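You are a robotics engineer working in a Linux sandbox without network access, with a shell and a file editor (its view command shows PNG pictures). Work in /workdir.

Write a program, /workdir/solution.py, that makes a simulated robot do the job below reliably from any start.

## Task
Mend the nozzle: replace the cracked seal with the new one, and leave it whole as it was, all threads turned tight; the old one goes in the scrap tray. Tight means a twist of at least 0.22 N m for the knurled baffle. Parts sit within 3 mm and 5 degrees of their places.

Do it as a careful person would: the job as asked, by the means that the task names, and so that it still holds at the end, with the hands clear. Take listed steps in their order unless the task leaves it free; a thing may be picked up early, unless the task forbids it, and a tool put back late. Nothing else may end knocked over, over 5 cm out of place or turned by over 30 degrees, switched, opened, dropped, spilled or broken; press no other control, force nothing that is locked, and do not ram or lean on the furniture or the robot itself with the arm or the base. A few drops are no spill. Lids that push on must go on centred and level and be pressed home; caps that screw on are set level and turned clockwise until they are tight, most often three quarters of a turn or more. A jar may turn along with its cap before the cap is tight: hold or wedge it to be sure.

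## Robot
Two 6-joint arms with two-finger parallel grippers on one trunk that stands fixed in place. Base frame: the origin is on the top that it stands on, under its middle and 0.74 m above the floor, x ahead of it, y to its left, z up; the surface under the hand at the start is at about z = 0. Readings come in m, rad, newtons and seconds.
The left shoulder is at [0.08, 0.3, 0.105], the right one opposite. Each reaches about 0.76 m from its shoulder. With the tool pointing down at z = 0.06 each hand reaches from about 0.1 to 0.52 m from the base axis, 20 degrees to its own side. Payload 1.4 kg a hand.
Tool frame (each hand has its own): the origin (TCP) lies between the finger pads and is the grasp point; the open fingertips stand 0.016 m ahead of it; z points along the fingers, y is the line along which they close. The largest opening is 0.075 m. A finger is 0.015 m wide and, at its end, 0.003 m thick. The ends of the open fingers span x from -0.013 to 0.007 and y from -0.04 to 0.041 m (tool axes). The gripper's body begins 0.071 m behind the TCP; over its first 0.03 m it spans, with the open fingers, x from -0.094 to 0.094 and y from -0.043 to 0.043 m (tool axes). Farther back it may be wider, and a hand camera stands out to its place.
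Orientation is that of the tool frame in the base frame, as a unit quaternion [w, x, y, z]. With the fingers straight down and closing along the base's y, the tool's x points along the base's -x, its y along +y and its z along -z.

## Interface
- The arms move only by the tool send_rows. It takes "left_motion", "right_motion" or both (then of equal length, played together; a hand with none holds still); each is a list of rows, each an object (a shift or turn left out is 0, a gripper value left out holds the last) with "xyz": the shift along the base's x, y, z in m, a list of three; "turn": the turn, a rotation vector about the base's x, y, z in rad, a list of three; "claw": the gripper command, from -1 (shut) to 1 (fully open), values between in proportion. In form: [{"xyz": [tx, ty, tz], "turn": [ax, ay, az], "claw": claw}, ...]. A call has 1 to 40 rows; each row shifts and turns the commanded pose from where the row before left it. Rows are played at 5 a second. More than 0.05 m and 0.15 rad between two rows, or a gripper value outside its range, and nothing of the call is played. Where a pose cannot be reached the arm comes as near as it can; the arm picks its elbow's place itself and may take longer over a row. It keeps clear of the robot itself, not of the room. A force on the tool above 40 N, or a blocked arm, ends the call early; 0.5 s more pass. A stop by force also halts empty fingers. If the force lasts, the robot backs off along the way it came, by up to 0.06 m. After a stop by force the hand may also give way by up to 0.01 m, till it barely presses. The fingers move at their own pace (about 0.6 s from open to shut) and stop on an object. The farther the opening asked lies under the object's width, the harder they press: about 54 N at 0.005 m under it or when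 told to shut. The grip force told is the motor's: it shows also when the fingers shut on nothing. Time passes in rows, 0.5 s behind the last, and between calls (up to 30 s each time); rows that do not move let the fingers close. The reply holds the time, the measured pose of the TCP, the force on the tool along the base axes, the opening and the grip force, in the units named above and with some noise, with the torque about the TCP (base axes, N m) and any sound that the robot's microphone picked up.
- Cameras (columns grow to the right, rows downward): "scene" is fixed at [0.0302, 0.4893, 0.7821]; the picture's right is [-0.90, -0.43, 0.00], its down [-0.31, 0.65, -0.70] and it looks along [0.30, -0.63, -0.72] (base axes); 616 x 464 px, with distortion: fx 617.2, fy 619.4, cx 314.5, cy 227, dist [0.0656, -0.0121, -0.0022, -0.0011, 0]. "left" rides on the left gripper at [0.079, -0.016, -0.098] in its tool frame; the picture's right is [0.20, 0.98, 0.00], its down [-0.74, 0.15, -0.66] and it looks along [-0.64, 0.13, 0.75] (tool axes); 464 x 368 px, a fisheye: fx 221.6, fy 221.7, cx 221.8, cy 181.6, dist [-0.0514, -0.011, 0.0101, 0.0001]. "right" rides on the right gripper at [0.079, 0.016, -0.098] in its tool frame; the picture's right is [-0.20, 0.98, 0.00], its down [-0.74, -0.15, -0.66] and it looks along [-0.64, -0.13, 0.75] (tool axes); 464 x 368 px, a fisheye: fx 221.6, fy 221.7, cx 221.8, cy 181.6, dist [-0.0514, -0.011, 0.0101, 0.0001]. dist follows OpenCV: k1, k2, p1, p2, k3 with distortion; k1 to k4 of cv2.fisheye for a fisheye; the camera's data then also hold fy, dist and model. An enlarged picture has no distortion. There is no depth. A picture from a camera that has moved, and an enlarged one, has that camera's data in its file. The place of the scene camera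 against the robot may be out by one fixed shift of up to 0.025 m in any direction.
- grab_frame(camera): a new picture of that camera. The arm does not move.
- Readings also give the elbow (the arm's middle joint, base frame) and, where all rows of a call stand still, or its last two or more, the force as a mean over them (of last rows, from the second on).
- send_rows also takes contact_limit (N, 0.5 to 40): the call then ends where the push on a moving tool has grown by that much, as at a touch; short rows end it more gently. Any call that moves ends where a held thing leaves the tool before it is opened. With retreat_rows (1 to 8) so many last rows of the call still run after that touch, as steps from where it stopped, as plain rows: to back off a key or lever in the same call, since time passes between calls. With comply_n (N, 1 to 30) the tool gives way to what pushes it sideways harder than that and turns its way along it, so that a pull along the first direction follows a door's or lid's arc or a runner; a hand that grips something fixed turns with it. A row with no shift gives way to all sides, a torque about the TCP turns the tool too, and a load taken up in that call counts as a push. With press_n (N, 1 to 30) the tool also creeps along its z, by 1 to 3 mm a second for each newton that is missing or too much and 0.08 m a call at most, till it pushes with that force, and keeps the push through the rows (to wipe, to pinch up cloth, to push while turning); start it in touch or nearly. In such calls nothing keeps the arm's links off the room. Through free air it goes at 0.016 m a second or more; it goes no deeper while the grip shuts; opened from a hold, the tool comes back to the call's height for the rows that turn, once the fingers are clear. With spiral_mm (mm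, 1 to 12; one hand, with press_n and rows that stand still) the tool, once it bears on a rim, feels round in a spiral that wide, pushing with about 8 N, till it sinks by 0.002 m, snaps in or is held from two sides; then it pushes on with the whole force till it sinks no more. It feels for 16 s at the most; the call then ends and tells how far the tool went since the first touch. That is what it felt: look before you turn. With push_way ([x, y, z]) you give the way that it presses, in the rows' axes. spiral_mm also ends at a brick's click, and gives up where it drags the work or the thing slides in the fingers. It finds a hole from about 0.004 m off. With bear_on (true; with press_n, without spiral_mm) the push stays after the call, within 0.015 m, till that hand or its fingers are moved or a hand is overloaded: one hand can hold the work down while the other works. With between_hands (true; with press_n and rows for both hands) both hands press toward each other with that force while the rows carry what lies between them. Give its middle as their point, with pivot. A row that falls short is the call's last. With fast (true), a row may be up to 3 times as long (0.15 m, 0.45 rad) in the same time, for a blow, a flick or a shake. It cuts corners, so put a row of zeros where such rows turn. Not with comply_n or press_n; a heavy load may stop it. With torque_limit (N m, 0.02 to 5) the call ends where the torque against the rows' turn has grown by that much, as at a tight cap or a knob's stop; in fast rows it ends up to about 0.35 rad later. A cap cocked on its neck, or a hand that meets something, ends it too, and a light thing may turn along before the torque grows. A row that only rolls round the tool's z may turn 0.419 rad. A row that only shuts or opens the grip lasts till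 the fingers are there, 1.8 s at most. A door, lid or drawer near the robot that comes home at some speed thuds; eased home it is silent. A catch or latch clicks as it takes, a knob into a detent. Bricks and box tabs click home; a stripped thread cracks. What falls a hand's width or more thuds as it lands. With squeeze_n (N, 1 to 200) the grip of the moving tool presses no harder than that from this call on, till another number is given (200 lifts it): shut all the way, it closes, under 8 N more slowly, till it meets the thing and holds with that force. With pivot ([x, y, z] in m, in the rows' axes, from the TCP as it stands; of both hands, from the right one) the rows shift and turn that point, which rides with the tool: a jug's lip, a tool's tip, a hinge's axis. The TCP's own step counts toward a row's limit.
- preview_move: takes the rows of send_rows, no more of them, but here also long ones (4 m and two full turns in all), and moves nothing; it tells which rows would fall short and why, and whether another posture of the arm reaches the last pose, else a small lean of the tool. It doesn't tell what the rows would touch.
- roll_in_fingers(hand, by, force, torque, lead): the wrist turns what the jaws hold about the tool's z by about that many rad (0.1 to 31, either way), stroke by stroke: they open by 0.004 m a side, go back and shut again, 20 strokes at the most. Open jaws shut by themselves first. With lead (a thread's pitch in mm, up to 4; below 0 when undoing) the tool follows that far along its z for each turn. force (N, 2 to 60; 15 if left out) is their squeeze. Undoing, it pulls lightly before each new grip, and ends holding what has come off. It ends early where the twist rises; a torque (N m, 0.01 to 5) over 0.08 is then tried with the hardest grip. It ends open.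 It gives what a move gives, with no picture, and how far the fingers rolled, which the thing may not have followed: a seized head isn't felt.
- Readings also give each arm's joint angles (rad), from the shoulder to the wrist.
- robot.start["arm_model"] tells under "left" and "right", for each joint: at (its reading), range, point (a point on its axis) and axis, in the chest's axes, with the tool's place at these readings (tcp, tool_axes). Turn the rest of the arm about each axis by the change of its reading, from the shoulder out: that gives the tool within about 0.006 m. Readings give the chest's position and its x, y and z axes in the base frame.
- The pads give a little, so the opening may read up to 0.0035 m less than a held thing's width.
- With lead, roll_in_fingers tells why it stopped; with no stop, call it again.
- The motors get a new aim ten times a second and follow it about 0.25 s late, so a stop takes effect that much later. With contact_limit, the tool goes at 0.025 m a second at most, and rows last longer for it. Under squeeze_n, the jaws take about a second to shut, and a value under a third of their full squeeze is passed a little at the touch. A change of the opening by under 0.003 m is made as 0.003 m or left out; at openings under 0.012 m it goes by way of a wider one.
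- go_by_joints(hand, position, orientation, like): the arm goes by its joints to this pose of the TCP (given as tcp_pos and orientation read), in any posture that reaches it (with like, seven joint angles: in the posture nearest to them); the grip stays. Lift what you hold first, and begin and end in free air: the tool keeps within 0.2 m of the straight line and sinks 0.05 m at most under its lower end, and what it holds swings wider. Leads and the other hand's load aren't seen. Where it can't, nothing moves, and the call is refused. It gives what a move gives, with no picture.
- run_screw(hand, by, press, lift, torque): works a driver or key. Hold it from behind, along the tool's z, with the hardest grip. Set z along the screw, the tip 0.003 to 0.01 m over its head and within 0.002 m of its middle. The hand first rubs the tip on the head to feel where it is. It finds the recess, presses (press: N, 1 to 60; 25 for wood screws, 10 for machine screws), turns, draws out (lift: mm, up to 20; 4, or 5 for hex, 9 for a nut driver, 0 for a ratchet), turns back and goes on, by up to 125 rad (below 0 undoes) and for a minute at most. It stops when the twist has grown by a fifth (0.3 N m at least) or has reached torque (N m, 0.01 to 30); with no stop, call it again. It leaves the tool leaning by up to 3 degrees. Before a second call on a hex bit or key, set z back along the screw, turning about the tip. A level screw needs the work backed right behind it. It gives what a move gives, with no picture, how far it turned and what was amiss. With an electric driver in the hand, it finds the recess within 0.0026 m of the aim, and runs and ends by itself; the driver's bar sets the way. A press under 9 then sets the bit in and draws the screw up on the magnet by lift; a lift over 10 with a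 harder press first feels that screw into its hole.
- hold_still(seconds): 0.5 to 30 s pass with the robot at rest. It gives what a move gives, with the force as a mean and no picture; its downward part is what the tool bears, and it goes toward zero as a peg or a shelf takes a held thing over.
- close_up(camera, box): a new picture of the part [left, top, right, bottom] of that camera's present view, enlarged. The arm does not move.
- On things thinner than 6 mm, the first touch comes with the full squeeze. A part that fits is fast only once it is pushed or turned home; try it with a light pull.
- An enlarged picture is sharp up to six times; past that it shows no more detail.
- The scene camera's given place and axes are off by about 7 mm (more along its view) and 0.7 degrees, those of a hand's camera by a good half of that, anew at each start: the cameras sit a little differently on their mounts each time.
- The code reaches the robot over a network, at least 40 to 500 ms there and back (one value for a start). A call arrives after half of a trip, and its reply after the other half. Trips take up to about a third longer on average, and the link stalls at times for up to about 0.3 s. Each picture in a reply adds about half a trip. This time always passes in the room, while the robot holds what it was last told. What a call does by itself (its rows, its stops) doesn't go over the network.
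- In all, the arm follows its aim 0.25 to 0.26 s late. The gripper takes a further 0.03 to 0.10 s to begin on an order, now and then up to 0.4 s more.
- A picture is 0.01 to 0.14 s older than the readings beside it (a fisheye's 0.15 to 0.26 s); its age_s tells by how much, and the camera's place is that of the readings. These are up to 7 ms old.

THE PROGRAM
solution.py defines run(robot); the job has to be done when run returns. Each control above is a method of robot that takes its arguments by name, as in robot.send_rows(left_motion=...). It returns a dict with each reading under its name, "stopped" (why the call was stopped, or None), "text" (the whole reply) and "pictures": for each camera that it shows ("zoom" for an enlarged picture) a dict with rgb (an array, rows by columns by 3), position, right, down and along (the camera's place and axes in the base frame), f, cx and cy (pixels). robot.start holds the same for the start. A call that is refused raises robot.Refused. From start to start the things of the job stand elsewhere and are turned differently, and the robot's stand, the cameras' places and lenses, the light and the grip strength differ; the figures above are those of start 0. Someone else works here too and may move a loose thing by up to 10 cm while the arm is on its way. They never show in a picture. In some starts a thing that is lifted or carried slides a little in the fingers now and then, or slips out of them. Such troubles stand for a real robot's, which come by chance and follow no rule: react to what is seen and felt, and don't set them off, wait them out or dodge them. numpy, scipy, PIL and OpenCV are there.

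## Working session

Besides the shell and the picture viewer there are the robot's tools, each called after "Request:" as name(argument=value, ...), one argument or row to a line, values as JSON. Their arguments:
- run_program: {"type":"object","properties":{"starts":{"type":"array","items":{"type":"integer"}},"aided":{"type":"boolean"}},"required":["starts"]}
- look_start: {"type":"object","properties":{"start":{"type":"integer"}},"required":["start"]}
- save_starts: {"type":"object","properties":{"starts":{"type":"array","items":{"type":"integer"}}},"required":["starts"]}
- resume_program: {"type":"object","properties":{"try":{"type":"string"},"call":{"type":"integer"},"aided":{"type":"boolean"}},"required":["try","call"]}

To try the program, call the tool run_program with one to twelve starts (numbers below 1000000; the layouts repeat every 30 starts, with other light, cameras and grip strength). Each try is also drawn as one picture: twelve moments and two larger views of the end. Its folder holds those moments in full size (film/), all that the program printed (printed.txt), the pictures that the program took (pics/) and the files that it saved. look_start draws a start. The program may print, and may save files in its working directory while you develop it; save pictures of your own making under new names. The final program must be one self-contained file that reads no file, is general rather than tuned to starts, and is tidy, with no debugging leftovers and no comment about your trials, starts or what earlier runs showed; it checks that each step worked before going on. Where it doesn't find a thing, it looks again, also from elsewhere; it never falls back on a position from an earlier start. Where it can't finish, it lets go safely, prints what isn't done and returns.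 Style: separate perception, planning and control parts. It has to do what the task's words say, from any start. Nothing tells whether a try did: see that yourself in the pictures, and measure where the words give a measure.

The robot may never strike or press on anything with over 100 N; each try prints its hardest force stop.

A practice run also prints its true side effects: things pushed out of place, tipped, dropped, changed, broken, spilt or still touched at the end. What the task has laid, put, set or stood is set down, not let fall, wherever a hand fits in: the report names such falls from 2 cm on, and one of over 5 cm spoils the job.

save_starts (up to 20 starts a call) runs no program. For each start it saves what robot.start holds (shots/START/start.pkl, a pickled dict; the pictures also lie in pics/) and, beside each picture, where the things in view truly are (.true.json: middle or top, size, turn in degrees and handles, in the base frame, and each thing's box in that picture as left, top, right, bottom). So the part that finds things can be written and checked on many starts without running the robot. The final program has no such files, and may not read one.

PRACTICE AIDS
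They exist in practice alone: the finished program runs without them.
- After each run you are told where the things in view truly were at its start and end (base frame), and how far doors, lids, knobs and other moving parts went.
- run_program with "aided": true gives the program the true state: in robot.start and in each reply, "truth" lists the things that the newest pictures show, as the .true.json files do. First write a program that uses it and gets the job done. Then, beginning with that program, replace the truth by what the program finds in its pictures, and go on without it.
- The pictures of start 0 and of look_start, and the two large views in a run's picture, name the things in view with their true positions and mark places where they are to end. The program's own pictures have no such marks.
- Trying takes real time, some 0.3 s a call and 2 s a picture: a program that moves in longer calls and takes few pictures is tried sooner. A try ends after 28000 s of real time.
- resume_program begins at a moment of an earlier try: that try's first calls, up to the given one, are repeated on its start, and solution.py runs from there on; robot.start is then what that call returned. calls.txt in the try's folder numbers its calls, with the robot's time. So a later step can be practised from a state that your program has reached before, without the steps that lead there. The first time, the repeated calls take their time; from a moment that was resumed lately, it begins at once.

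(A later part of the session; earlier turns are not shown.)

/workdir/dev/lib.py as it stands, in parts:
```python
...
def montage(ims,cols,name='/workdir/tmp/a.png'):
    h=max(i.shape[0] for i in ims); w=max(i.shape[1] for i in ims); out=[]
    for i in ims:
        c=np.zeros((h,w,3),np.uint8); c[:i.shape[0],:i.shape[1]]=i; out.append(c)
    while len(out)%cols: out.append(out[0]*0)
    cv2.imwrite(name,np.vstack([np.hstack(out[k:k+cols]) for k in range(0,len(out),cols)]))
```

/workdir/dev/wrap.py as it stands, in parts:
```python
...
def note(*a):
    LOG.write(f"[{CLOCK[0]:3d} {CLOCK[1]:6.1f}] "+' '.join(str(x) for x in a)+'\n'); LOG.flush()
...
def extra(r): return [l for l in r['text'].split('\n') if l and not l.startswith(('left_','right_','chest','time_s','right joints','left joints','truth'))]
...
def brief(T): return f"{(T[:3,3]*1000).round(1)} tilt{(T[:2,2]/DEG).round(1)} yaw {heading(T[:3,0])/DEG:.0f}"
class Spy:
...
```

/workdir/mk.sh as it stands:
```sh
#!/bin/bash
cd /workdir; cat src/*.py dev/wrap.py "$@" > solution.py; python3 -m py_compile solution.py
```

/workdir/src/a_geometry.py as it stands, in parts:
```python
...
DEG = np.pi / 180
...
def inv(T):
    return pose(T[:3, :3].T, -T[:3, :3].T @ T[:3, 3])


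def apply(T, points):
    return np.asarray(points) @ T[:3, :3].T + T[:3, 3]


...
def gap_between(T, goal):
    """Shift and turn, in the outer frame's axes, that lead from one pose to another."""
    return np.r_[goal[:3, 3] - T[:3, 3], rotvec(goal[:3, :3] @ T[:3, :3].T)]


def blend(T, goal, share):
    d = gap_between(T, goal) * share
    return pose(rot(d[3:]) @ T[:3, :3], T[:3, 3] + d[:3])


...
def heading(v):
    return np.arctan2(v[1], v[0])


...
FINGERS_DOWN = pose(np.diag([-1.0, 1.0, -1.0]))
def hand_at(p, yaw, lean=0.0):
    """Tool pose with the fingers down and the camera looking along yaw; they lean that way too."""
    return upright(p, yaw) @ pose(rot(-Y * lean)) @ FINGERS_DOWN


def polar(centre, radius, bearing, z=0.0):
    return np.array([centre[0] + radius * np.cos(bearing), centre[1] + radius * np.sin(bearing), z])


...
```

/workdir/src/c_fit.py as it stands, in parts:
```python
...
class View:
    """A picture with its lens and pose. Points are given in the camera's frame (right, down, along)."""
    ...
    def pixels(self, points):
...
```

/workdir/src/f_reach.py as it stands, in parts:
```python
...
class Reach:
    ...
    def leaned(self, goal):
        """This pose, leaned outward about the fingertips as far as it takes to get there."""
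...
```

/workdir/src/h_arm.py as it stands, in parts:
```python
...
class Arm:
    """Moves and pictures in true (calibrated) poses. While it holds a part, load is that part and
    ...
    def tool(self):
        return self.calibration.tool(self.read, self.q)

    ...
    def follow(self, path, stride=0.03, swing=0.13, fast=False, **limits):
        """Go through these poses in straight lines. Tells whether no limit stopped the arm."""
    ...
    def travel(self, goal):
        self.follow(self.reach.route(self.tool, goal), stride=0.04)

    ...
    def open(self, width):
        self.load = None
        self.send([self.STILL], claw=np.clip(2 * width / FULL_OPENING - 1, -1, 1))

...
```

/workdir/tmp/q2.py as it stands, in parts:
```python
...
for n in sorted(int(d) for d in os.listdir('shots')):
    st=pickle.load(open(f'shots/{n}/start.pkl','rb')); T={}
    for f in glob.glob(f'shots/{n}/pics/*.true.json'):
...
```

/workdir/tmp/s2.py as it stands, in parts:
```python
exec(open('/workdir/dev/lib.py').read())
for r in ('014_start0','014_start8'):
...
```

View /workdir/runs/016_start3/film.png

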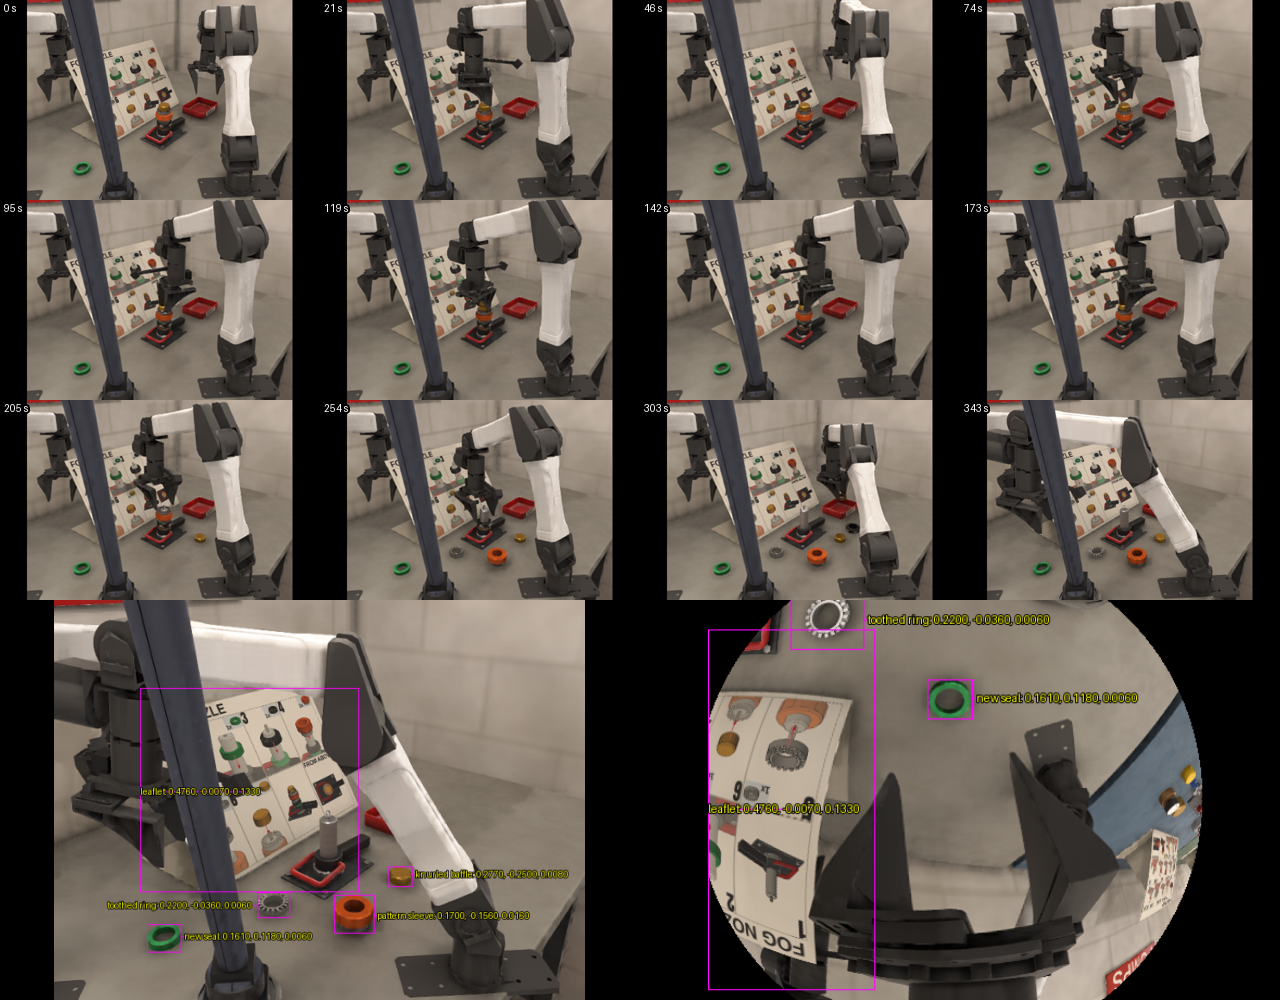

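```bash
cd /workdir && awk '/strip test/{p=1} p' runs/016_start8/dev.txt | sed 's/  */ /g; s/\[[0-9]* [0-9.]*\] //' | tail -36 | cut -c1-150; awk '/== tighten/{p=1} /breakaway/{p=0} p' runs/016_start12/dev.txt | grep "stroke\|grip" | sed 's/  */ /g' | cut -c1-130; tail -5 runs/016_start8/calls.txt; grep -i "crack\b\|hear\|sound\|click\|thud" runs/016_start*/dev.txt | head
```

```text
true[230. -65. 106.] yaw -164.0 tilt 0
do 9 p[ 0.9 -0.9 124.1] tilt[0.3 0.7] yaw 59.7 f[2.1 2.4 2.2] tq[0.06 0.19 0.68] gap 35.3 gf 48.2
do 10 p[ 0.6 -1.3 124.1] tilt[0.2 0.7] yaw 57.3 f[2.2 3.2 1.7] tq[-0.05 0.08 0.72] gap 35.3 gf 48.2
do 11 p[ 0.6 -1.4 124.2] tilt[0.3 0.7] yaw 55.7 f[0.6 0.8 0.3] tq[0.11 0.1 0.8 ] gap 35.3 gf 48.8
true[230. -65. 106.] yaw -169.0 tilt 0
do 12 p[ 1.2 -1.1 123.8] tilt[0.4 0.7] yaw 53.7 f[3.1 4. 3.8] tq[0.01 0.1 0.85] gap 35.3 gf 48.7
do 13 p[ 0.7 -1.4 124.3] tilt[0.5 0.6] yaw 51.9 f[ 1.6 3.5 -0.1] tq[0. 0.11 0.95] gap 35.3 gf 48.3
do 14 p[ 0.8 -1.4 124.2] tilt[0.6 0.7] yaw 49.8 f[1.8 3.9 0. ] tq[-0.02 0.03 0.98] gap 35.3 gf 49.0
true[230. -65. 106.] yaw -172.0 tilt 0
do 15 p[ 0.8 -1.3 123.9] tilt[0.5 0.7] yaw 47.4 f[2.4 4.4 0.7] tq[-0.03 -0.08 0.97] gap 35.7 gf 50.0
do 16 p[ -0. -2.1 123.9] tilt[0.7 0.4] yaw 44.4 f[3.4 4.2 3. ] tq[0.07 0.1 0.79] gap 36.1 gf 50.0
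do 17 p[ -0.2 -2.2 123.9] tilt[0.9 0.5] yaw 41.1 f[-1.9 -2.3 -0.6] tq[0.12 0.21 0.67] gap 36.1 gf 49.5
true[230. -65. 106.] yaw -173.0 tilt 0
do 18 p[ -0. -1.8 123.6] tilt[0.9 0.5] yaw 38.4 f[2.8 3.5 3.6] tq[0.02 0.1 0.67] gap 36.1 gf 49.9
do 19 p[ -0. -1.8 123.7] tilt[1.2 0.3] yaw 36.1 f[1.7 0.9 1.4] tq[0.1 0.17 0.55] gap 36.5 gf 49.7
do 20 p[ -0.4 -1.9 123.6] tilt[1.4 0.4] yaw 32.9 f[1.4 2. 0.5] tq[0.11 0.08 0.42] gap 36.1 gf 50.0
true[230. -65. 106.] yaw -174.0 tilt 0
do 21 p[ -0. -1.2 123.4] tilt[1.2 0.4] yaw 30.4 f[0.2 1. 1. ] tq[0.08 0.03 0.45] gap 36.1 gf 49.7
do 22 p[ -0.1 -1.3 123.3] tilt[1.6 0.3] yaw 28.1 f[ 0.6 -0.3 0.7] tq[0.21 0.13 0.31] gap 36.1 gf 50.1
do 23 p[ 0.4 -0.5 123.3] tilt[1.6 0.2] yaw 24.3 f[-0.6 -0.5 0.5] tq[0.21 0.15 0.13] gap 35.7 gf 49.6
true[230. -65. 106.] yaw -174.0 tilt 0
do 24 p[ 1.2 -0.3 123.3] tilt[1.6 0.2] yaw 22.4 f[2.7 1.1 0.3] tq[0.21 0.18 0.22] gap 35.3 gf 48.4
do 25 p[ 0.9 -0.6 123.5] tilt[1.7 0.1] yaw 21.4 f[4.5 2.8 4.3] tq[0.26 0.24 0.39] gap 35.3 gf 49.0
do 26 p[ 0.9 -0.7 123.4] tilt[2. 0.3] yaw 19.5 f[3.2 1.3 2.1] tq[0.37 0.2 0.46] gap 35.3 gf 48.0
true[230. -65. 106.] yaw -178.0 tilt 0
do 27 p[ 1. -0.6 123.2] tilt[2. 0.2] yaw 17.3 f[4.8 3.2 2.6] tq[0.33 0.28 0.52] gap 35.3 gf 47.9
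do 28 p[ 0.8 -0.6 123.4] tilt[2.1 0.2] yaw 15.2 f[4.1 1.6 3. ] tq[0.36 0.27 0.49] gap 35.3 gf 48.3
do 29 p[ 0.8 -0.6 123.4] tilt[2.3 0.1] yaw 13.1 f[4.5 2.2 3.4] tq[0.35 0.23 0.51] gap 35.3 gf 48.3
true[230. -65. 106.] yaw 176.0 tilt 0
do 30 p[ 1.3 -0.6 123. ] tilt[2.4 0. ] yaw 10.7 f[4.4 1.1 1.8] tq[0.44 0.17 0.53] gap 35.3 gf 48.0
do 31 p[ 1.1 -1. 123.3] tilt[ 2.3 -0.1] yaw 8.8 f[ 2.3 0.1 -0.4] tq[0.47 0.09 0.53] gap 35.3 gf 48.4
do 32 p[ 0.9 -1. 123.4] tilt[ 2.6 -0.2] yaw 6.5 f[3.6 1.6 2.7] tq[0.46 0.2 0.54] gap 35.3 gf 48.2
true[230. -65. 106.] yaw 170.0 tilt 0
do 33 p[ 1.2 -0.5 123. ] tilt[ 2.5 -0.2] yaw 4.2 f[5.1 1.7 2.8] tq[0.37 0.3 0.6 ] gap 35.3 gf 48.1
do 34 p[ 1.1 -1. 123.1] tilt[ 2.8 -0.3] yaw 1.5 f[5.3 3.2 5.1] tq[-0.09 0.26 0.56] gap 35.3 gf 48.1
do 35 p[ 0.8 -1. 123. ] tilt[ 2.6 -0.5] yaw -0.1 f[ 2.5 -1.6 -0.2] tq[0.61 0.03 0.55] gap 35.3 gf 48.6
[286 541.0] grip p[282.5 -62.6 128.1] tilt[0.1 0.2] yaw 156.4 f[2.5 3.9 0.9] tq[-0.11 -0.02 -0.07] gap 35.9 gf 27.7
[287 548.0] stroke p[ -0.3 -0. 126.4] tilt[-0.2 -0.3] yaw -60.1 f[ 1.5 2.8 -0.1] tq[ 0.19 -0.44 0.1 ] gap 35.7 gf 25.3
[291 556.1] grip p[282.6 -62.5 129.8] tilt[0.6 0.3] yaw 156.2 f[-0.5 -1.1 0.6] tq[ 0.07 -0.02 -0.05] gap 36.1 gf 29.1
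[292 563.1] stroke p[ -1.3 0.9 126.7] tilt[-0.2 0.5] yaw -60.4 f[2.1 1.7 3.7] tq[ 0.17 -0.39 0.07] gap 35.7 gf 26.6
[296 571.2] grip p[283.4 -62.6 127.6] tilt[0.2 0.6] yaw 156.0 f[-2.1 -1.7 0.1] tq[0.07 0. 0. ] gap 36.1 gf 28.8
[297 578.2] stroke p[ -0.5 -0.1 125.4] tilt[0. 1.] yaw -60.4 f[1.5 0. 0.1] tq[ 0.13 -0.25 0.09] gap 35.7 gf 25.8
[301 586.3] grip p[282.8 -62.7 127. ] tilt[0.4 0.9] yaw 155.9 f[ 0.7 0.4 -0.1] tq[ 0.06 0.01 -0.07] gap 36.1 gf 29.3
[302 593.3] stroke p[ -0.3 0.2 124.5] tilt[0.1 1.1] yaw -60.4 f[4.1 3.1 0.5] tq[ 0.12 -0.19 0.05] gap 35.7 gf 25.7
[306 601.4] grip p[283.3 -62.8 126.2] tilt[0.2 0.7] yaw 156.2 f[3.1 4. 0.6] tq[-0.24 0.21 -0.08] gap 36.1 gf 29.5
[307 608.4] stroke p[ -0.3 -0.4 124.4] tilt[-0.2 0.8] yaw -60.1 f[ 2.2 3.8 -0.1] tq[ 0.14 -0.35 0.11] gap 35.7 gf 25.4
[311 616.9] grip p[282.3 -62.3 126.3] tilt[0.2 0.6] yaw 156.0 f[3.2 3.5 1.1] tq[-0.12 0.14 -0.06] gap 36.1 gf 29.4
[312 623.9] stroke p[ -0.7 0.4 123.3] tilt[0.1 1.3] yaw -61.0 f[0.4 1.6 1.4] tq[ 0.07 -0.17 0.1 ] gap 35.7 gf 26.3
[318 634.2] grip p[281.7 -62.1 125.6] tilt[0.4 0.8] yaw 156.1 f[2.5 2. 2.6] tq[-0.11 0.21 -0.05] gap 36.1 gf 28.9
[319 640.9] stroke p[ -0.5 -0.4 123. ] tilt[-0.7 1. ] yaw -21.5 f[-4.3 -3.1 -2.5] tq[ 0.04 0.05 -0.16] gap 35.5 gf 29.3 stopped in
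[329 655.9] grip p[279.4 -64.6 124.6] tilt[-0.1 -0. ] yaw 47.2 f[6.1 3.2 3.4] tq[ 0.11 0.29 -0.07] gap 36.1 gf 46.5
401 683.0 s grab_frame
402 684.3 s send_rows
403 685.6 s send_rows
404 686.6 s send_rows
405 688.6 s send_rows
```

```bash
cd /workdir && python3 - <<'E'
import json,glob,collections,numpy as np,pickle
T=collections.defaultdict(list); seals={}
for f in glob.glob('shots/*/pics/*.true.json'):
    for t in json.load(open(f))['things']:
        if 'centre' in t:
            T[t['name']].append(t['centre']+t['size']+[t['foot_top_z'][1]])
            if t['name']=='new seal': seals[int(f.split('/')[1])]=t['centre'][:2]
for k,v in T.items():
    v=np.array(v); print(k,len(v),v.min(0).round(2),v.max(0).round(2))
print(sorted((round(float(np.hypot(p[0]-.08,p[1]+.3)),2),k,p) for k,p in seals.items()))
print(sorted(round(pickle.load(open(f,'rb'))['left_tcp_pos'][0],2) for f in glob.glob('shots/*/start.pkl')))
import cv2
ims=[cv2.imread(f'shots/{n}/pics/000_left.png') for n in (0,3,8,12,17,21)]
cv2.imwrite('tmp/a.png',np.vstack([np.hstack(ims[:3]),np.hstack(ims[3:])]))
E
```

```text
new seal 87 [ 0.12 -0.26  0.01  0.04  0.04  0.01  0.01] [0.38 0.16 0.01 0.04 0.04 0.01 0.01]
flow ring 87 [ 0.23 -0.16  0.05  0.05  0.05  0.02  0.06] [ 0.32 -0.06  0.05  0.05  0.05  0.02  0.06]
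pattern sleeve 87 [ 0.23 -0.16  0.08  0.06  0.06  0.03  0.09] [ 0.32 -0.06  0.08  0.06  0.06  0.03  0.09]
toothed ring 87 [ 0.23 -0.16  0.1   0.05  0.05  0.01  0.11] [ 0.32 -0.06  0.1   0.05  0.05  0.01  0.11]
knurled baffle 87 [ 0.23 -0.16  0.11  0.04  0.04  0.02  0.12] [ 0.32 -0.06  0.11  0.04  0.04  0.02  0.12]
cracked seal 75 [ 0.23 -0.16  0.04  0.04  0.04  0.01  0.05] [ 0.32 -0.06  0.04  0.04  0.04  0.01  0.05]
scrap tray 87 [ 0.24 -0.4   0.02  0.13  0.1   0.03  0.03] [ 0.49 -0.3   0.02  0.13  0.1   0.03  0.03]
leaflet 87 [ 0.44 -0.28  0.13  0.42  0.19  0.26  0.26] [0.6  0.12 0.13 0.42 0.19 0.26 0.26]
gauge rest 6 [0.28 0.7  0.01 0.06 0.06 0.02 0.02] [0.32 0.7  0.01 0.06 0.06 0.02 0.02]
[(0.15, 28, [0.148, -0.171]), (0.18, 1, [0.228, -0.201]), (0.24, 9, [0.115, -0.064]), (0.24, 18, [0.169, -0.072]), (0.25, 25, [0.331, -0.258]), (0.28, 22, [0.152, -0.034]), (0.29, 8, [0.31, -0.124]), (0.29, 14, [0.368, -0.246]), (0.29, 21, [0.163, -0.022]), (0.33, 15, [0.246, -0.015]), (0.33, 23, [0.207, 0.0]), (0.35, 6, [0.163, 0.038]), (0.35, 17, [0.154, 0.039]), (0.36, 19, [0.379, -0.094]), (0.38, 29, [0.304, 0.012]), (0.39, 24, [0.369, -0.045]), (0.39, 27, [0.243, 0.051]), (0.4, 7, [0.33, 0.017]), (0.4, 20, [0.229, 0.067]), (0.41, 13, [0.231, 0.076]), (0.41, 16, [0.194, 0.097]), (0.42, 11, [0.147, 0.111]), (0.43, 3, [0.161, 0.118]), (0.43, 26, [0.34, 0.04]), (0.45, 0, [0.266, 0.113]), (0.45, 12, [0.202, 0.129]), (0.47, 5, [0.262, 0.13]), (0.49, 2, [0.267, 0.148]), (0.52, 10, [0.325, 0.156])]
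[0.31, 0.31, 0.31, 0.31, 0.31, 0.31, 0.31, 0.39, 0.4, 0.4, 0.4, 0.4, 0.4, 0.4, 0.4, 0.4, 0.4, 0.4, 0.4, 0.4, 0.4, 0.4, 0.4, 0.4, 0.4, 0.4, 0.4, 0.4, 0.4]
```

View /workdir/tmp/a.png

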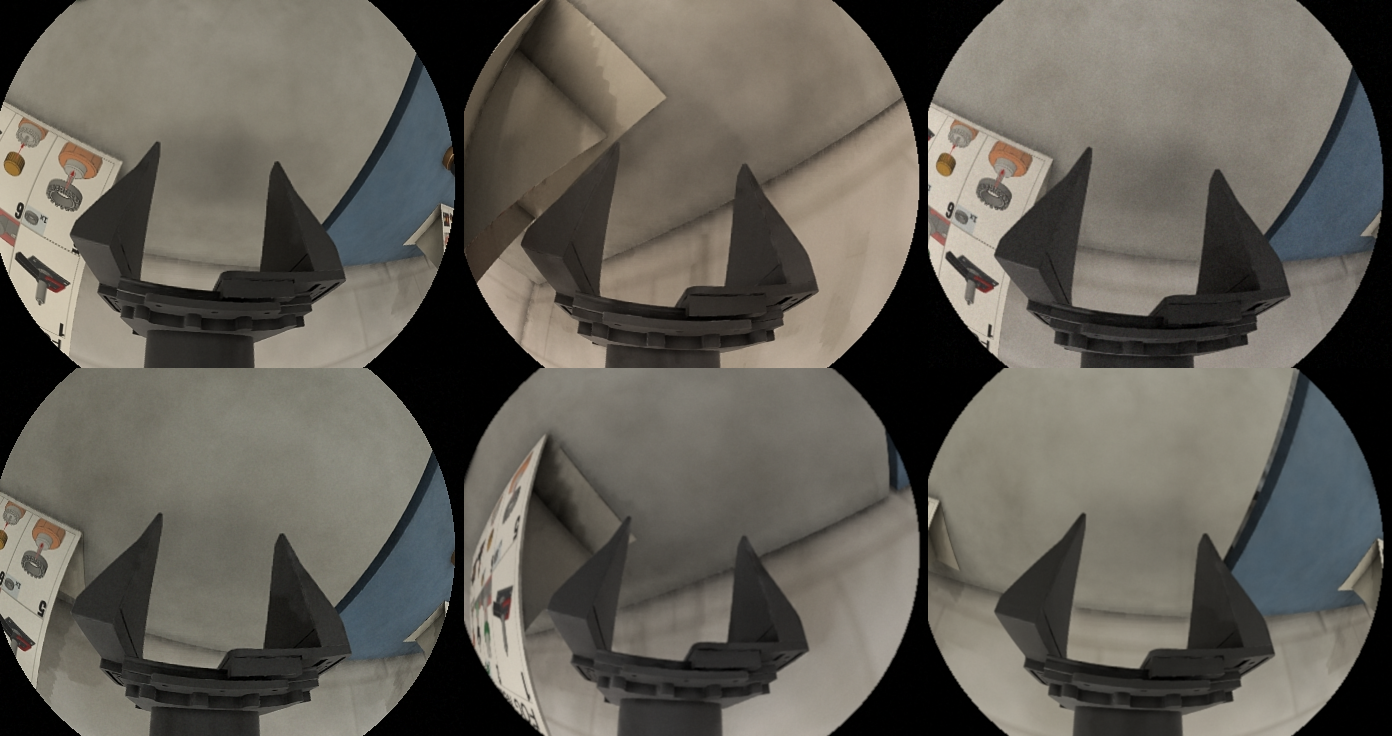

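```bash
cd /workdir && cat > dev/t3.py <<'E'
def run(robot):
    a=Arm(Spy(robot),'right'); l=Arm(a.robot,'left'); B=a.chain.base; out=[]
    def pv(G,verbose=False):
        d=gap_between(a.read,G)
        mid=blend(a.read,G,.5)
        r=robot.preview_move(right_motion=[{'xyz':[float(v) for v in d[:3]],'turn':[float(v) for v in d[3:]]}])
        if verbose: note({k:v for k,v in r.items() if k!='pictures'})
        t=r['text']; return 'o' if 'other arm' in t else 'b' if 'body' in t else 's' if 'short by' in t else '.'
    pv(hand_at([.161,.118,.1],77*DEG),True); pv(hand_at([.15,-.167,.02],159*DEG),True); pv(hand_at([.25,-.1,.1],47*DEG),True); pv(hand_at([.25,.3,.1],47*DEG),True)
    l.follow([hand_at(polar(l.chain.base,.22,0,.17),0)])
    l.follow([hand_at(polar(l.chain.base,.22,b,.17),b) for b in np.linspace(0,1.4,8)[1:]]); note(l.reply['text'])
    for roll in (0,-1.5,1.5):
      for z in (.02,):
        note('roll',roll,'z',z)
        for x in (.30,.25,.2,.16,.12,.08,.04):
            row=''
            for y in (.2,.16,.12,.08,.04,0,-.04,-.08,-.12,-.16,-.2):
                p=np.array([x,y,z]); b=heading(p-B)
                try: G=a.reach.leaned(hand_at(p,b+roll)); row+=pv(G)
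                except Trouble: row+='-'
            note(x,row)
E
./mk.sh dev/t3.py
```

```text
(no output)
```

Request:
run_program(
  starts=[3],
  aided=true,
)

```text
start 3: the program crashed; ended at 4 s after 6 calls; force stops 0; side effects: none; picture: runs/017_start3/film.png
truly, at the start (base frame, m): new seal middle [0.161, 0.118, 0.006], turned 2.0 degrees; flow ring middle [0.315, -0.131, 0.054], turned -45.0 degrees; pattern sleeve middle [0.315, -0.131, 0.078], turned -45.0 degrees; toothed ring middle [0.315, -0.131, 0.1], turned -45.0 degrees; knurled baffle middle [0.315, -0.131, 0.114], turned -45.0 degrees; cracked seal middle [0.315, -0.131, 0.042], turned -45.0 degrees; scrap tray top [0.488, -0.297, 0.004], turned -45.0 degrees; scrap tray middle [0.488, -0.297, 0.015], turned -45.0 degrees; leaflet middle [0.476, -0.007, 0.133], turned -43.0 degrees
truly, at the end (base frame, m): new seal middle [0.161, 0.118, 0.006], turned 2.0 degrees; flow ring middle [0.315, -0.131, 0.054], turned -45.0 degrees; pattern sleeve middle [0.315, -0.131, 0.078], turned -45.0 degrees; toothed ring middle [0.315, -0.131, 0.1], turned -45.0 degrees; knurled baffle middle [0.315, -0.131, 0.114], turned -45.0 degrees; cracked seal middle [0.315, -0.131, 0.042], turned -45.0 degrees; scrap tray top [0.488, -0.297, 0.004], turned -45.0 degrees; scrap tray middle [0.488, -0.297, 0.015], turned -45.0 degrees; leaflet middle [0.476, -0.007, 0.133], turned -43.0 degrees
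Traceback (most recent call last):
  File "solution.py", line 1520, in run
    l.follow([hand_at(polar(l.chain.base,.22,b,.17),b) for b in np.linspace(0,1.4,8)[1:]]); note(l.reply['text'])
    ~~~~~~~~^^^^^^^^^^^^^^^^^^^^^^^^^^^^^^^^^^^^^^^^^^^^^^^^^^^^^^^^^^^^^^^^^^^^^^^^^^^^^^
  File "solution.py", line 975, in follow
    raise Trouble("the arm was stopped on its way")
<run_path>.Trouble: the arm was stopped on its way
```

```bash
cd /workdir && cut -c1-700 runs/017_start3/dev.txt
```

```text
[  0    0.0] {'stopped': None, 'text': 'right hand would fall short: row 1 (row 1: joint 4 at its end (1 is at the shoulder); short by 0.023 m and 0.07 rad; no clear posture reaches the last pose from here; it does with the tool turned by [0.227, 0.14, 0.0] rad about the base axes)', 'right hand would fall short': 'row 1 (row 1: joint 4 at its end (1 is at the shoulder); short by 0.023 m and 0.07 rad; no clear posture reaches the last pose from here; it does with the tool turned by [0.227, 0.14, 0.0] rad about the base axes)', 'truth': [{'name': 'new seal', 'centre': [0.161, 0.118, 0.006], 'size': [0.045, 0.045, 0.011], 'yaw': 2.0, 'tilt': 0, 'foot_top_z': [0.0, 0.011]}, {'name': 'flow ring'
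[  0    0.0] {'stopped': None, 'text': "right hand would fall short: row 1 (row 1: the arm would meet the robot's body; short by 0.011 m and 0.105 rad; no clear posture reaches the last pose from here; it does with the tool turned by [-0.244, 0.087, 0.0] rad about the base axes)", 'right hand would fall short': "row 1 (row 1: the arm would meet the robot's body; short by 0.011 m and 0.105 rad; no clear posture reaches the last pose from here; it does with the tool turned by [-0.244, 0.087, 0.0] rad about the base axes)", 'truth': [{'name': 'new seal', 'centre': [0.161, 0.118, 0.006], 'size': [0.045, 0.045, 0.011], 'yaw': 2.0, 'tilt': 0, 'foot_top_z': [0.0, 0.011]}, {'name': 'flow ring', 'cen
[  0    0.0] {'stopped': None, 'text': 'every row is in reach', 'every row is in reach': '', 'truth': [{'name': 'new seal', 'centre': [0.161, 0.118, 0.006], 'size': [0.045, 0.045, 0.011], 'yaw': 2.0, 'tilt': 0, 'foot_top_z': [0.0, 0.011]}, {'name': 'flow ring', 'centre': [0.315, -0.131, 0.054], 'size': [0.052, 0.052, 0.015], 'yaw': -45.0, 'tilt': 0, 'foot_top_z': [0.047, 0.062]}, {'name': 'pattern sleeve', 'centre': [0.315, -0.131, 0.078], 'size': [0.057, 0.057, 0.032], 'yaw': -45.0, 'tilt': 0, 'foot_top_z': [0.062, 0.094]}, {'name': 'toothed ring', 'centre': [0.315, -0.131, 0.1], 'size': [0.048, 0.048, 0.012], 'yaw': -45.0, 'tilt': 0, 'foot_top_z': [0.094, 0.106]}, {'name': 'knurled baffle'
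[  0    0.0] {'stopped': None, 'text': 'right hand would fall short: row 1 (row 1: joint 4 at its end (1 is at the shoulder); short by 0.297 m and 0.401 rad; no clear posture reaches the last pose from here)', 'right hand would fall short': 'row 1 (row 1: joint 4 at its end (1 is at the shoulder); short by 0.297 m and 0.401 rad; no clear posture reaches the last pose from here)', 'truth': [{'name': 'new seal', 'centre': [0.161, 0.118, 0.006], 'size': [0.045, 0.045, 0.011], 'yaw': 2.0, 'tilt': 0, 'foot_top_z': [0.0, 0.011]}, {'name': 'flow ring', 'centre': [0.315, -0.131, 0.054], 'size': [0.052, 0.052, 0.015], 'yaw': -45.0, 'tilt': 0, 'foot_top_z': [0.047, 0.062]}, {'name': 'pattern sleeve', 
[  2    4.2]    stop send_rows {'fast': False} stopped in row 7 (left hand): the arm was blocked; the commanded pose is now the measured  z 0.1307 f [0.2, 0.5, 0.6] gap 0.075
```

View /workdir/runs/017_start3/film.png

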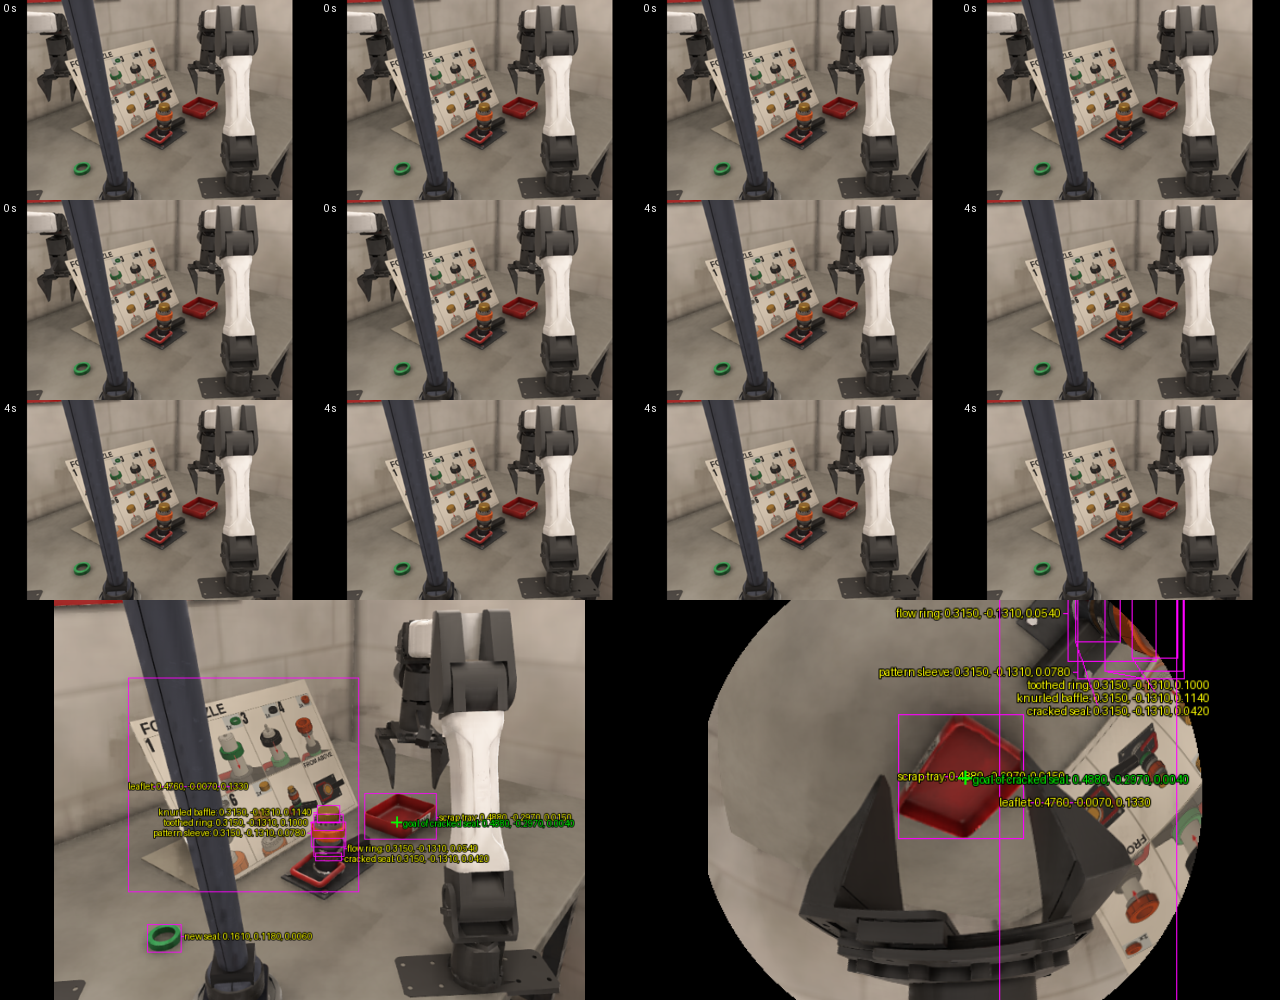

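```bash
cd /workdir && cat > tmp/s3.py <<'E'
exec(open('/workdir/dev/lib.py').read())
G=np.mgrid[-0.2:0.8:0.002,0.0:1.0:0.002,0:1][...,0].transpose(1,2,0)[::-1,::-1]
ims=[]
for n in (3,17,10,0,8,21):
    s=pickle.load(open(f'shots/{n}/start.pkl','rb')); v=View(s['pictures']['left'])
    P=apply(inv(v.pose),G); uv=v.pixels(P).astype(np.float32)
    im=cv2.remap(v.rgb[:,:,::-1].copy(),uv[...,0],uv[...,1],cv2.INTER_LINEAR)
    px=lambda x,y:(int((1.0-y)/.002),int((0.8-x)/.002))
    for r in (.2,.3,.4): cv2.circle(im,px(.08,.3),int(r/.002),(0,255,255),1)
    cv2.putText(im,str(n),(5,20),0,.7,(0,0,255),2); ims.append(im)
montage(ims,3)
E
python3 tmp/s3.py; cat runs/017_start3/calls.txt
```

```text
1 0.1 s preview_move
2 0.2 s preview_move
3 0.3 s preview_move
4 0.4 s preview_move
5 2.2 s send_rows
6 4.2 s send_rows
```

View /workdir/tmp/a.png

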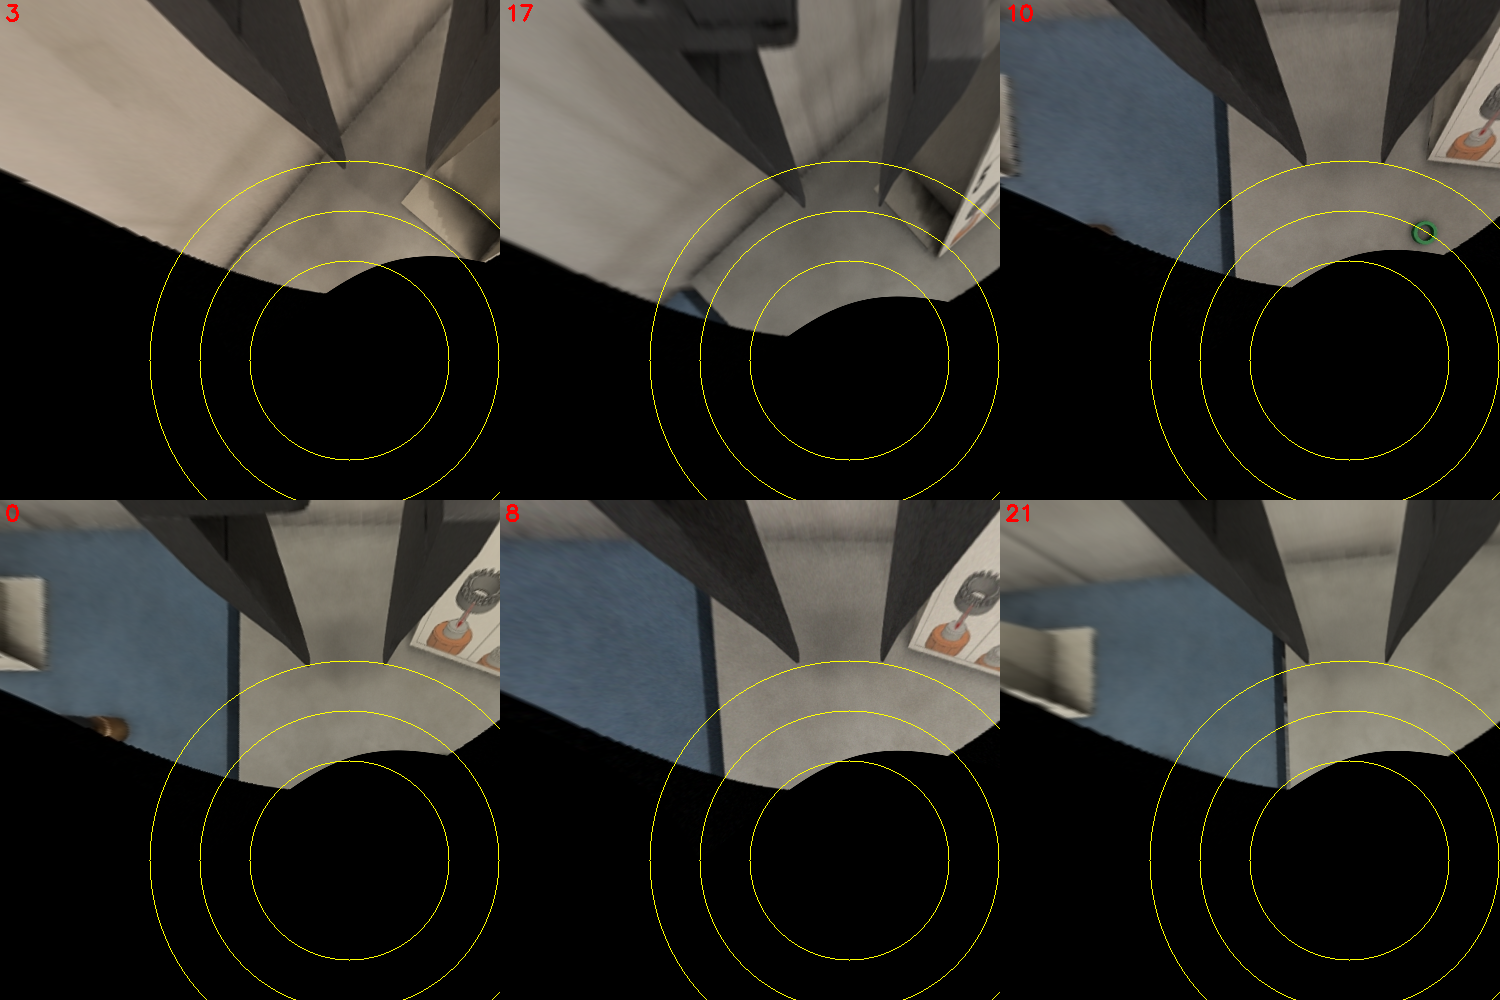

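```bash
cd /workdir && cat > dev/t3.py <<'E'
def run(robot):
    a=Arm(Spy(robot),'right'); l=Arm(a.robot,'left'); B=a.chain.base; out=[]
    a.travel(hand_at(polar(B,.22,1.0,.17),1.0))
    def pv(G):
        d=gap_between(a.read,G)
        r=robot.preview_move(right_motion=[{'xyz':[float(v) for v in d[:3]],'turn':[float(v) for v in d[3:]]}])
        t=r['text']; return 'o' if 'other arm' in t else 'b' if 'body' in t else 's' if 'short by' in t else '.'
    def grid(xs,ys,zs):
        note('y',ys)
        for x in xs:
            row=''
            for z in zs:
              for roll in (0,-1.5,1.5):
                for y in ys:
                    p=np.array([x,y,z]); b=heading(p-B)
                    try: G=a.reach.leaned(hand_at(p,b+roll)); row+=pv(G)
                    except Trouble: row+='-'
                row+=' '
            note(f'{x:.2f}',row)
    xs,ys=(.34,.27,.2,.13),(.24,.2,.16,.12,.08)
    grid(xs,ys,(.02,.165))
    L=l.chain.base
    l.follow([hand_at(polar(L,.15,0,.17),0)]); note('P1',l.reply['left_elbow'])
    grid(xs,ys,(.02,.165))
    l.follow([hand_at(polar(L,.15,b,.17),b) for b in np.linspace(0,1.6,9)[1:]]); note('P2',l.reply['left_elbow'])
    grid(xs,ys,(.02,.165))
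    l.follow([hand_at(polar(L,.25,1.6,.17),1.6)]); note('P3',l.reply['left_elbow'])
    grid(xs,ys,(.02,.165))
    grid((.24,.2,.16,.12,.08,.04),(.04,0,-.04,-.08,-.12,-.16,-.2),(.02,))
E
./mk.sh dev/t3.py
```

```text
(no output)
```

Request:
run_program(
  starts=[0],
  aided=true,
)

```text
start 0: the program ran to its end; ended at 134 s after 610 calls; force stops 0; side effects: none; picture: runs/018_start0/film.png
truly, at the start (base frame, m): new seal middle [0.266, 0.113, 0.006], turned -42.0 degrees; flow ring middle [0.28, -0.065, 0.054], turned -90.0 degrees; pattern sleeve middle [0.28, -0.065, 0.078], turned -90.0 degrees; toothed ring middle [0.28, -0.065, 0.1], turned -90.0 degrees; knurled baffle middle [0.28, -0.065, 0.114], turned -90.0 degrees; cracked seal middle [0.28, -0.065, 0.042], turned -90.0 degrees; scrap tray top [0.285, -0.305, 0.004], turned -90.0 degrees; scrap tray middle [0.285, -0.305, 0.015], turned -90.0 degrees; leaflet middle [0.526, -0.042, 0.133], turned -109.0 degrees
truly, at the end (base frame, m): new seal middle [0.266, 0.113, 0.006], turned -42.0 degrees; flow ring middle [0.28, -0.065, 0.054], turned -90.0 degrees; pattern sleeve middle [0.28, -0.065, 0.078], turned -90.0 degrees; toothed ring middle [0.28, -0.065, 0.1], turned -90.0 degrees; knurled baffle middle [0.28, -0.065, 0.114], turned -90.0 degrees; cracked seal middle [0.28, -0.065, 0.042], turned -90.0 degrees; scrap tray top [0.285, -0.305, 0.004], turned -90.0 degrees; scrap tray middle [0.285, -0.305, 0.015], turned -90.0 degrees; leaflet middle [0.526, -0.042, 0.133], turned -109.0 degrees
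```

```bash
cd /workdir && cut -c14-200 runs/018_start0/dev.txt
```

```text
y (0.24, 0.2, 0.16, 0.12, 0.08)
0.34 o.... o.... ..... ..... ..... o.... 
0.27 o.... ..... ..... oo... ..... oo... 
0.20 ..... ..... oo... oo... o.... oo... 
0.13 ooo.. o.... oob.. o.... o.... o.... 
P1 [0.0079, 0.3, 0.3591]
y (0.24, 0.2, 0.16, 0.12, 0.08)
0.34 ..... ..... ooo.. ..... ..... ..... 
0.27 oooo. o.... ooo.. ..... ..... ..... 
0.20 oooo. ooo.. ooo.. ..... ..... ..... 
0.13 oob.. ooo.. oob.. o.... ..... o.... 
P2 [0.0071, 0.2981, 0.359]
y (0.24, 0.2, 0.16, 0.12, 0.08)
0.34 ..... ..... oo... ..... ..... ..... 
0.27 ooo.. o.... ooo.. ..... ..... ..... 
0.20 oooo. oo... ooo.. ..... ..... ..... 
0.13 oob.. ooo.. oob.. o.... ..... o.... 
P3 [0.0021, 0.2932, 0.357]
y (0.24, 0.2, 0.16, 0.12, 0.08)
0.34 ..... ..... oo... ..... ..... ..... 
0.27 ooo.. ..... ooo.. ..... ..... ..... 
0.20 ooo.. oo... oo... ..... ..... ..... 
0.13 oob.. oo... oob.. ..... ..... o.... 
y (0.04, 0, -0.04, -0.08, -0.12, -0.16, -0.2)
0.24 ....... ....... ....... 
0.20 ....... ....... ....... 
0.16 ......b ....... ......b 
0.12 .....bb .....bb bb...bb 
0.08 bbbb.bb bbb..bb bbbb.bb 
0.04 bbbbbbb bbbb.bb bbbb.bb 
```

```bash
cd /workdir && cat > dev/t3.py <<'E'
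def run(robot):
    l=Arm(Spy(robot),'left'); L=l.chain.base
    def st(t): note(t,brief(l.tool@FINGERS_DOWN),'q',l.q,'elbow',l.reply['left_elbow'],extra(l.reply))
    note(l.chain.range.T, l.chain.axes)
    for r in (.22,.18,.15):
        l.follow([hand_at(polar(L,r,0,.17),0)]); st(f'in {r}')
        for b in (.3,.6,.9,1.2,1.6):
            l.follow([hand_at(polar(L,r,b,.17),b)]); st(f'swing {b}')
        l.follow([hand_at(polar(L,r,b,.17),b) for b in (1.2,.9,.6,.3,0)])
E
./mk.sh dev/t3.py
```

```text
(no output)
```

Request:
run_program(
  starts=[0],
  aided=true,
)

```text
start 0: the program ran to its end; ended at 35 s after 21 calls; force stops 0; side effects: none; picture: runs/019_start0/film.png
truly, at the start (base frame, m): new seal middle [0.266, 0.113, 0.006], turned -42.0 degrees; flow ring middle [0.28, -0.065, 0.054], turned -90.0 degrees; pattern sleeve middle [0.28, -0.065, 0.078], turned -90.0 degrees; toothed ring middle [0.28, -0.065, 0.1], turned -90.0 degrees; knurled baffle middle [0.28, -0.065, 0.114], turned -90.0 degrees; cracked seal middle [0.28, -0.065, 0.042], turned -90.0 degrees; scrap tray top [0.285, -0.305, 0.004], turned -90.0 degrees; scrap tray middle [0.285, -0.305, 0.015], turned -90.0 degrees; leaflet middle [0.526, -0.042, 0.133], turned -109.0 degrees
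truly, at the end (base frame, m): new seal middle [0.266, 0.113, 0.006], turned -42.0 degrees; flow ring middle [0.28, -0.065, 0.054], turned -90.0 degrees; pattern sleeve middle [0.28, -0.065, 0.078], turned -90.0 degrees; toothed ring middle [0.28, -0.065, 0.1], turned -90.0 degrees; knurled baffle middle [0.28, -0.065, 0.114], turned -90.0 degrees; cracked seal middle [0.28, -0.065, 0.042], turned -90.0 degrees; scrap tray top [0.285, -0.305, 0.004], turned -90.0 degrees; scrap tray middle [0.285, -0.305, 0.015], turned -90.0 degrees; leaflet middle [0.526, -0.042, 0.133], turned -109.0 degrees
```

```bash
cd /workdir && cut -c14-330 runs/019_start0/dev.txt | sed 's/  */ /g'
```

```text
[[-2.58 -1.54 0.03 -1.54 0.03 -2.06]
 3.05 1.54 3.11 2.06]] [[ 0. 0. -1. ]
 0. ]
 0. ]
 0. ]
 0.01]
 1. ]]
in 0.22 [281.1 299. 168.5] tilt[-0.3 0.5] yaw 0 q [-0. -0.02 1.67 1.49 1.56 0.01] elbow [0.0751, 0.3, 0.369] []
swing 0.3 [269.5 365.4 171.8] tilt[0.3 0.1] yaw 17 q [-0.3 -0.02 1.66 1.51 1.57 -0. ] elbow [0.0751, 0.3051, 0.369] []
swing 0.6 [240.1 425.9 170.2] tilt[0.2 0.1] yaw 34 q [-0.61 -0.02 1.66 1.5 1.57 -0.01] elbow [0.073, 0.309, 0.3691] []
swing 0.9 [195.5 470.3 169.3] tilt[0.1 0. ] yaw 51 q [-0.9 -0.03 1.68 1.49 1.57 -0.01] elbow [0.0679, 0.31, 0.3691] []
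swing 1.2 [140. 506. 169.5] tilt[ 0.2 -0. ] yaw 69 q [-1.2 -0.01 1.66 1.49 1.57 0. ] elbow [0.0659, 0.3151, 0.3687] []
swing 1.6 [ 55.1 519.2 169.2] tilt[0.2 0.1] yaw 92 q [-1.59 -0.02 1.67 1.49 1.57 0.01] elbow [0.0599, 0.3148, 0.3689] []
in 0.18 [241.5 299.4 169.8] tilt[0.1 0.1] yaw -0 q [ 0. -0.16 1.8 1.51 1.57 0. ] elbow [0.038, 0.2999, 0.3659] []
swing 0.3 [229.7 353.7 169.4] tilt[-0. 0.1] yaw 17 q [-0.3 -0.18 1.81 1.51 1.57 -0.01] elbow [0.035, 0.292, 0.3649] []
swing 0.6 [209.5 401.5 170.8] tilt[0. 0.] yaw 33 q [-0.59 -0.17 1.79 1.51 1.57 -0.01] elbow [0.041, 0.2869, 0.365] []
swing 0.9 [170.1 442.3 170.1] tilt[0.1 0. ] yaw 51 q [-0.91 -0.17 1.8 1.51 1.57 -0.01] elbow [0.0451, 0.2809, 0.365] []
swing 1.2 [125.3 466.2 169.2] tilt[0.3 0.2] yaw 69 q [-1.2 -0.17 1.8 1.51 1.57 0. ] elbow [0.0511, 0.2771, 0.365] []
swing 1.6 [ 54.8 479.7 170. ] tilt[ 0.2 -0.1] yaw 92 q [-1.6 -0.17 1.8 1.51 1.57 0.01] elbow [0.061, 0.2749, 0.3651] []
in 0.15 [212.6 300.1 168.7] tilt[-0.5 0.2] yaw -0 q [-0. -0.28 1.89 1.52 1.57 -0.01] elbow [0.0071, 0.2999, 0.3589] []
swing 0.3 [204.2 344.4 168.4] tilt[-0.3 -0. ] yaw 16 q [-0.3 -0.28 1.89 1.53 1.57 -0.01] elbow [0.009, 0.2842, 0.3589] []
swing 0.6 [204.2 344.4 168.4] tilt[-0.3 -0. ] yaw 16 q [-0.3 -0.28 1.89 1.53 1.57 -0.01] elbow [0.009, 0.2842, 0.3589] ['left hand out of reach, approached as far as the arm can: row 1 (row 1: joint 4 at its end (1 is at the shoulder); short by 0.016 m and 0.105 rad)']
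swing 0.9 [178.5 382. 166.8] tilt[-0.3 -0.3] yaw 34 q [-0.6 -0.31 1.92 1.53 1.57 -0.01] elbow [0.0099, 0.266, 0.3558] ['left hand out of reach, approached as far as the arm can: row 3 (row 3: joint 4 at its end (1 is at the shoulder); short by 0.009 m and 0.07 rad)']
swing 1.2 [154.9 405.7 166. ] tilt[-0.1 -0.4] yaw 48 q [-0.84 -0.32 1.93 1.53 1.57 -0.01] elbow [0.0181, 0.2539, 0.3558] ['left hand out of reach, approached as far as the arm can: row 3 (row 3: joint 4 at its end (1 is at the shoulder); short by 0.018 m and 0.122 rad)']
swing 1.6 [120.6 422.2 164.3] tilt[-0.1 -0.5] yaw 63 q [-1.1 -0.34 1.95 1.52 1.57 -0.01] elbow [0.029, 0.2389, 0.3541] ['left hand out of reach, approached as far as the arm can: row 3 (row 3: joint 4 at its end (1 is at the shoulder); short by 0.019 m and 0.122 rad)']
```

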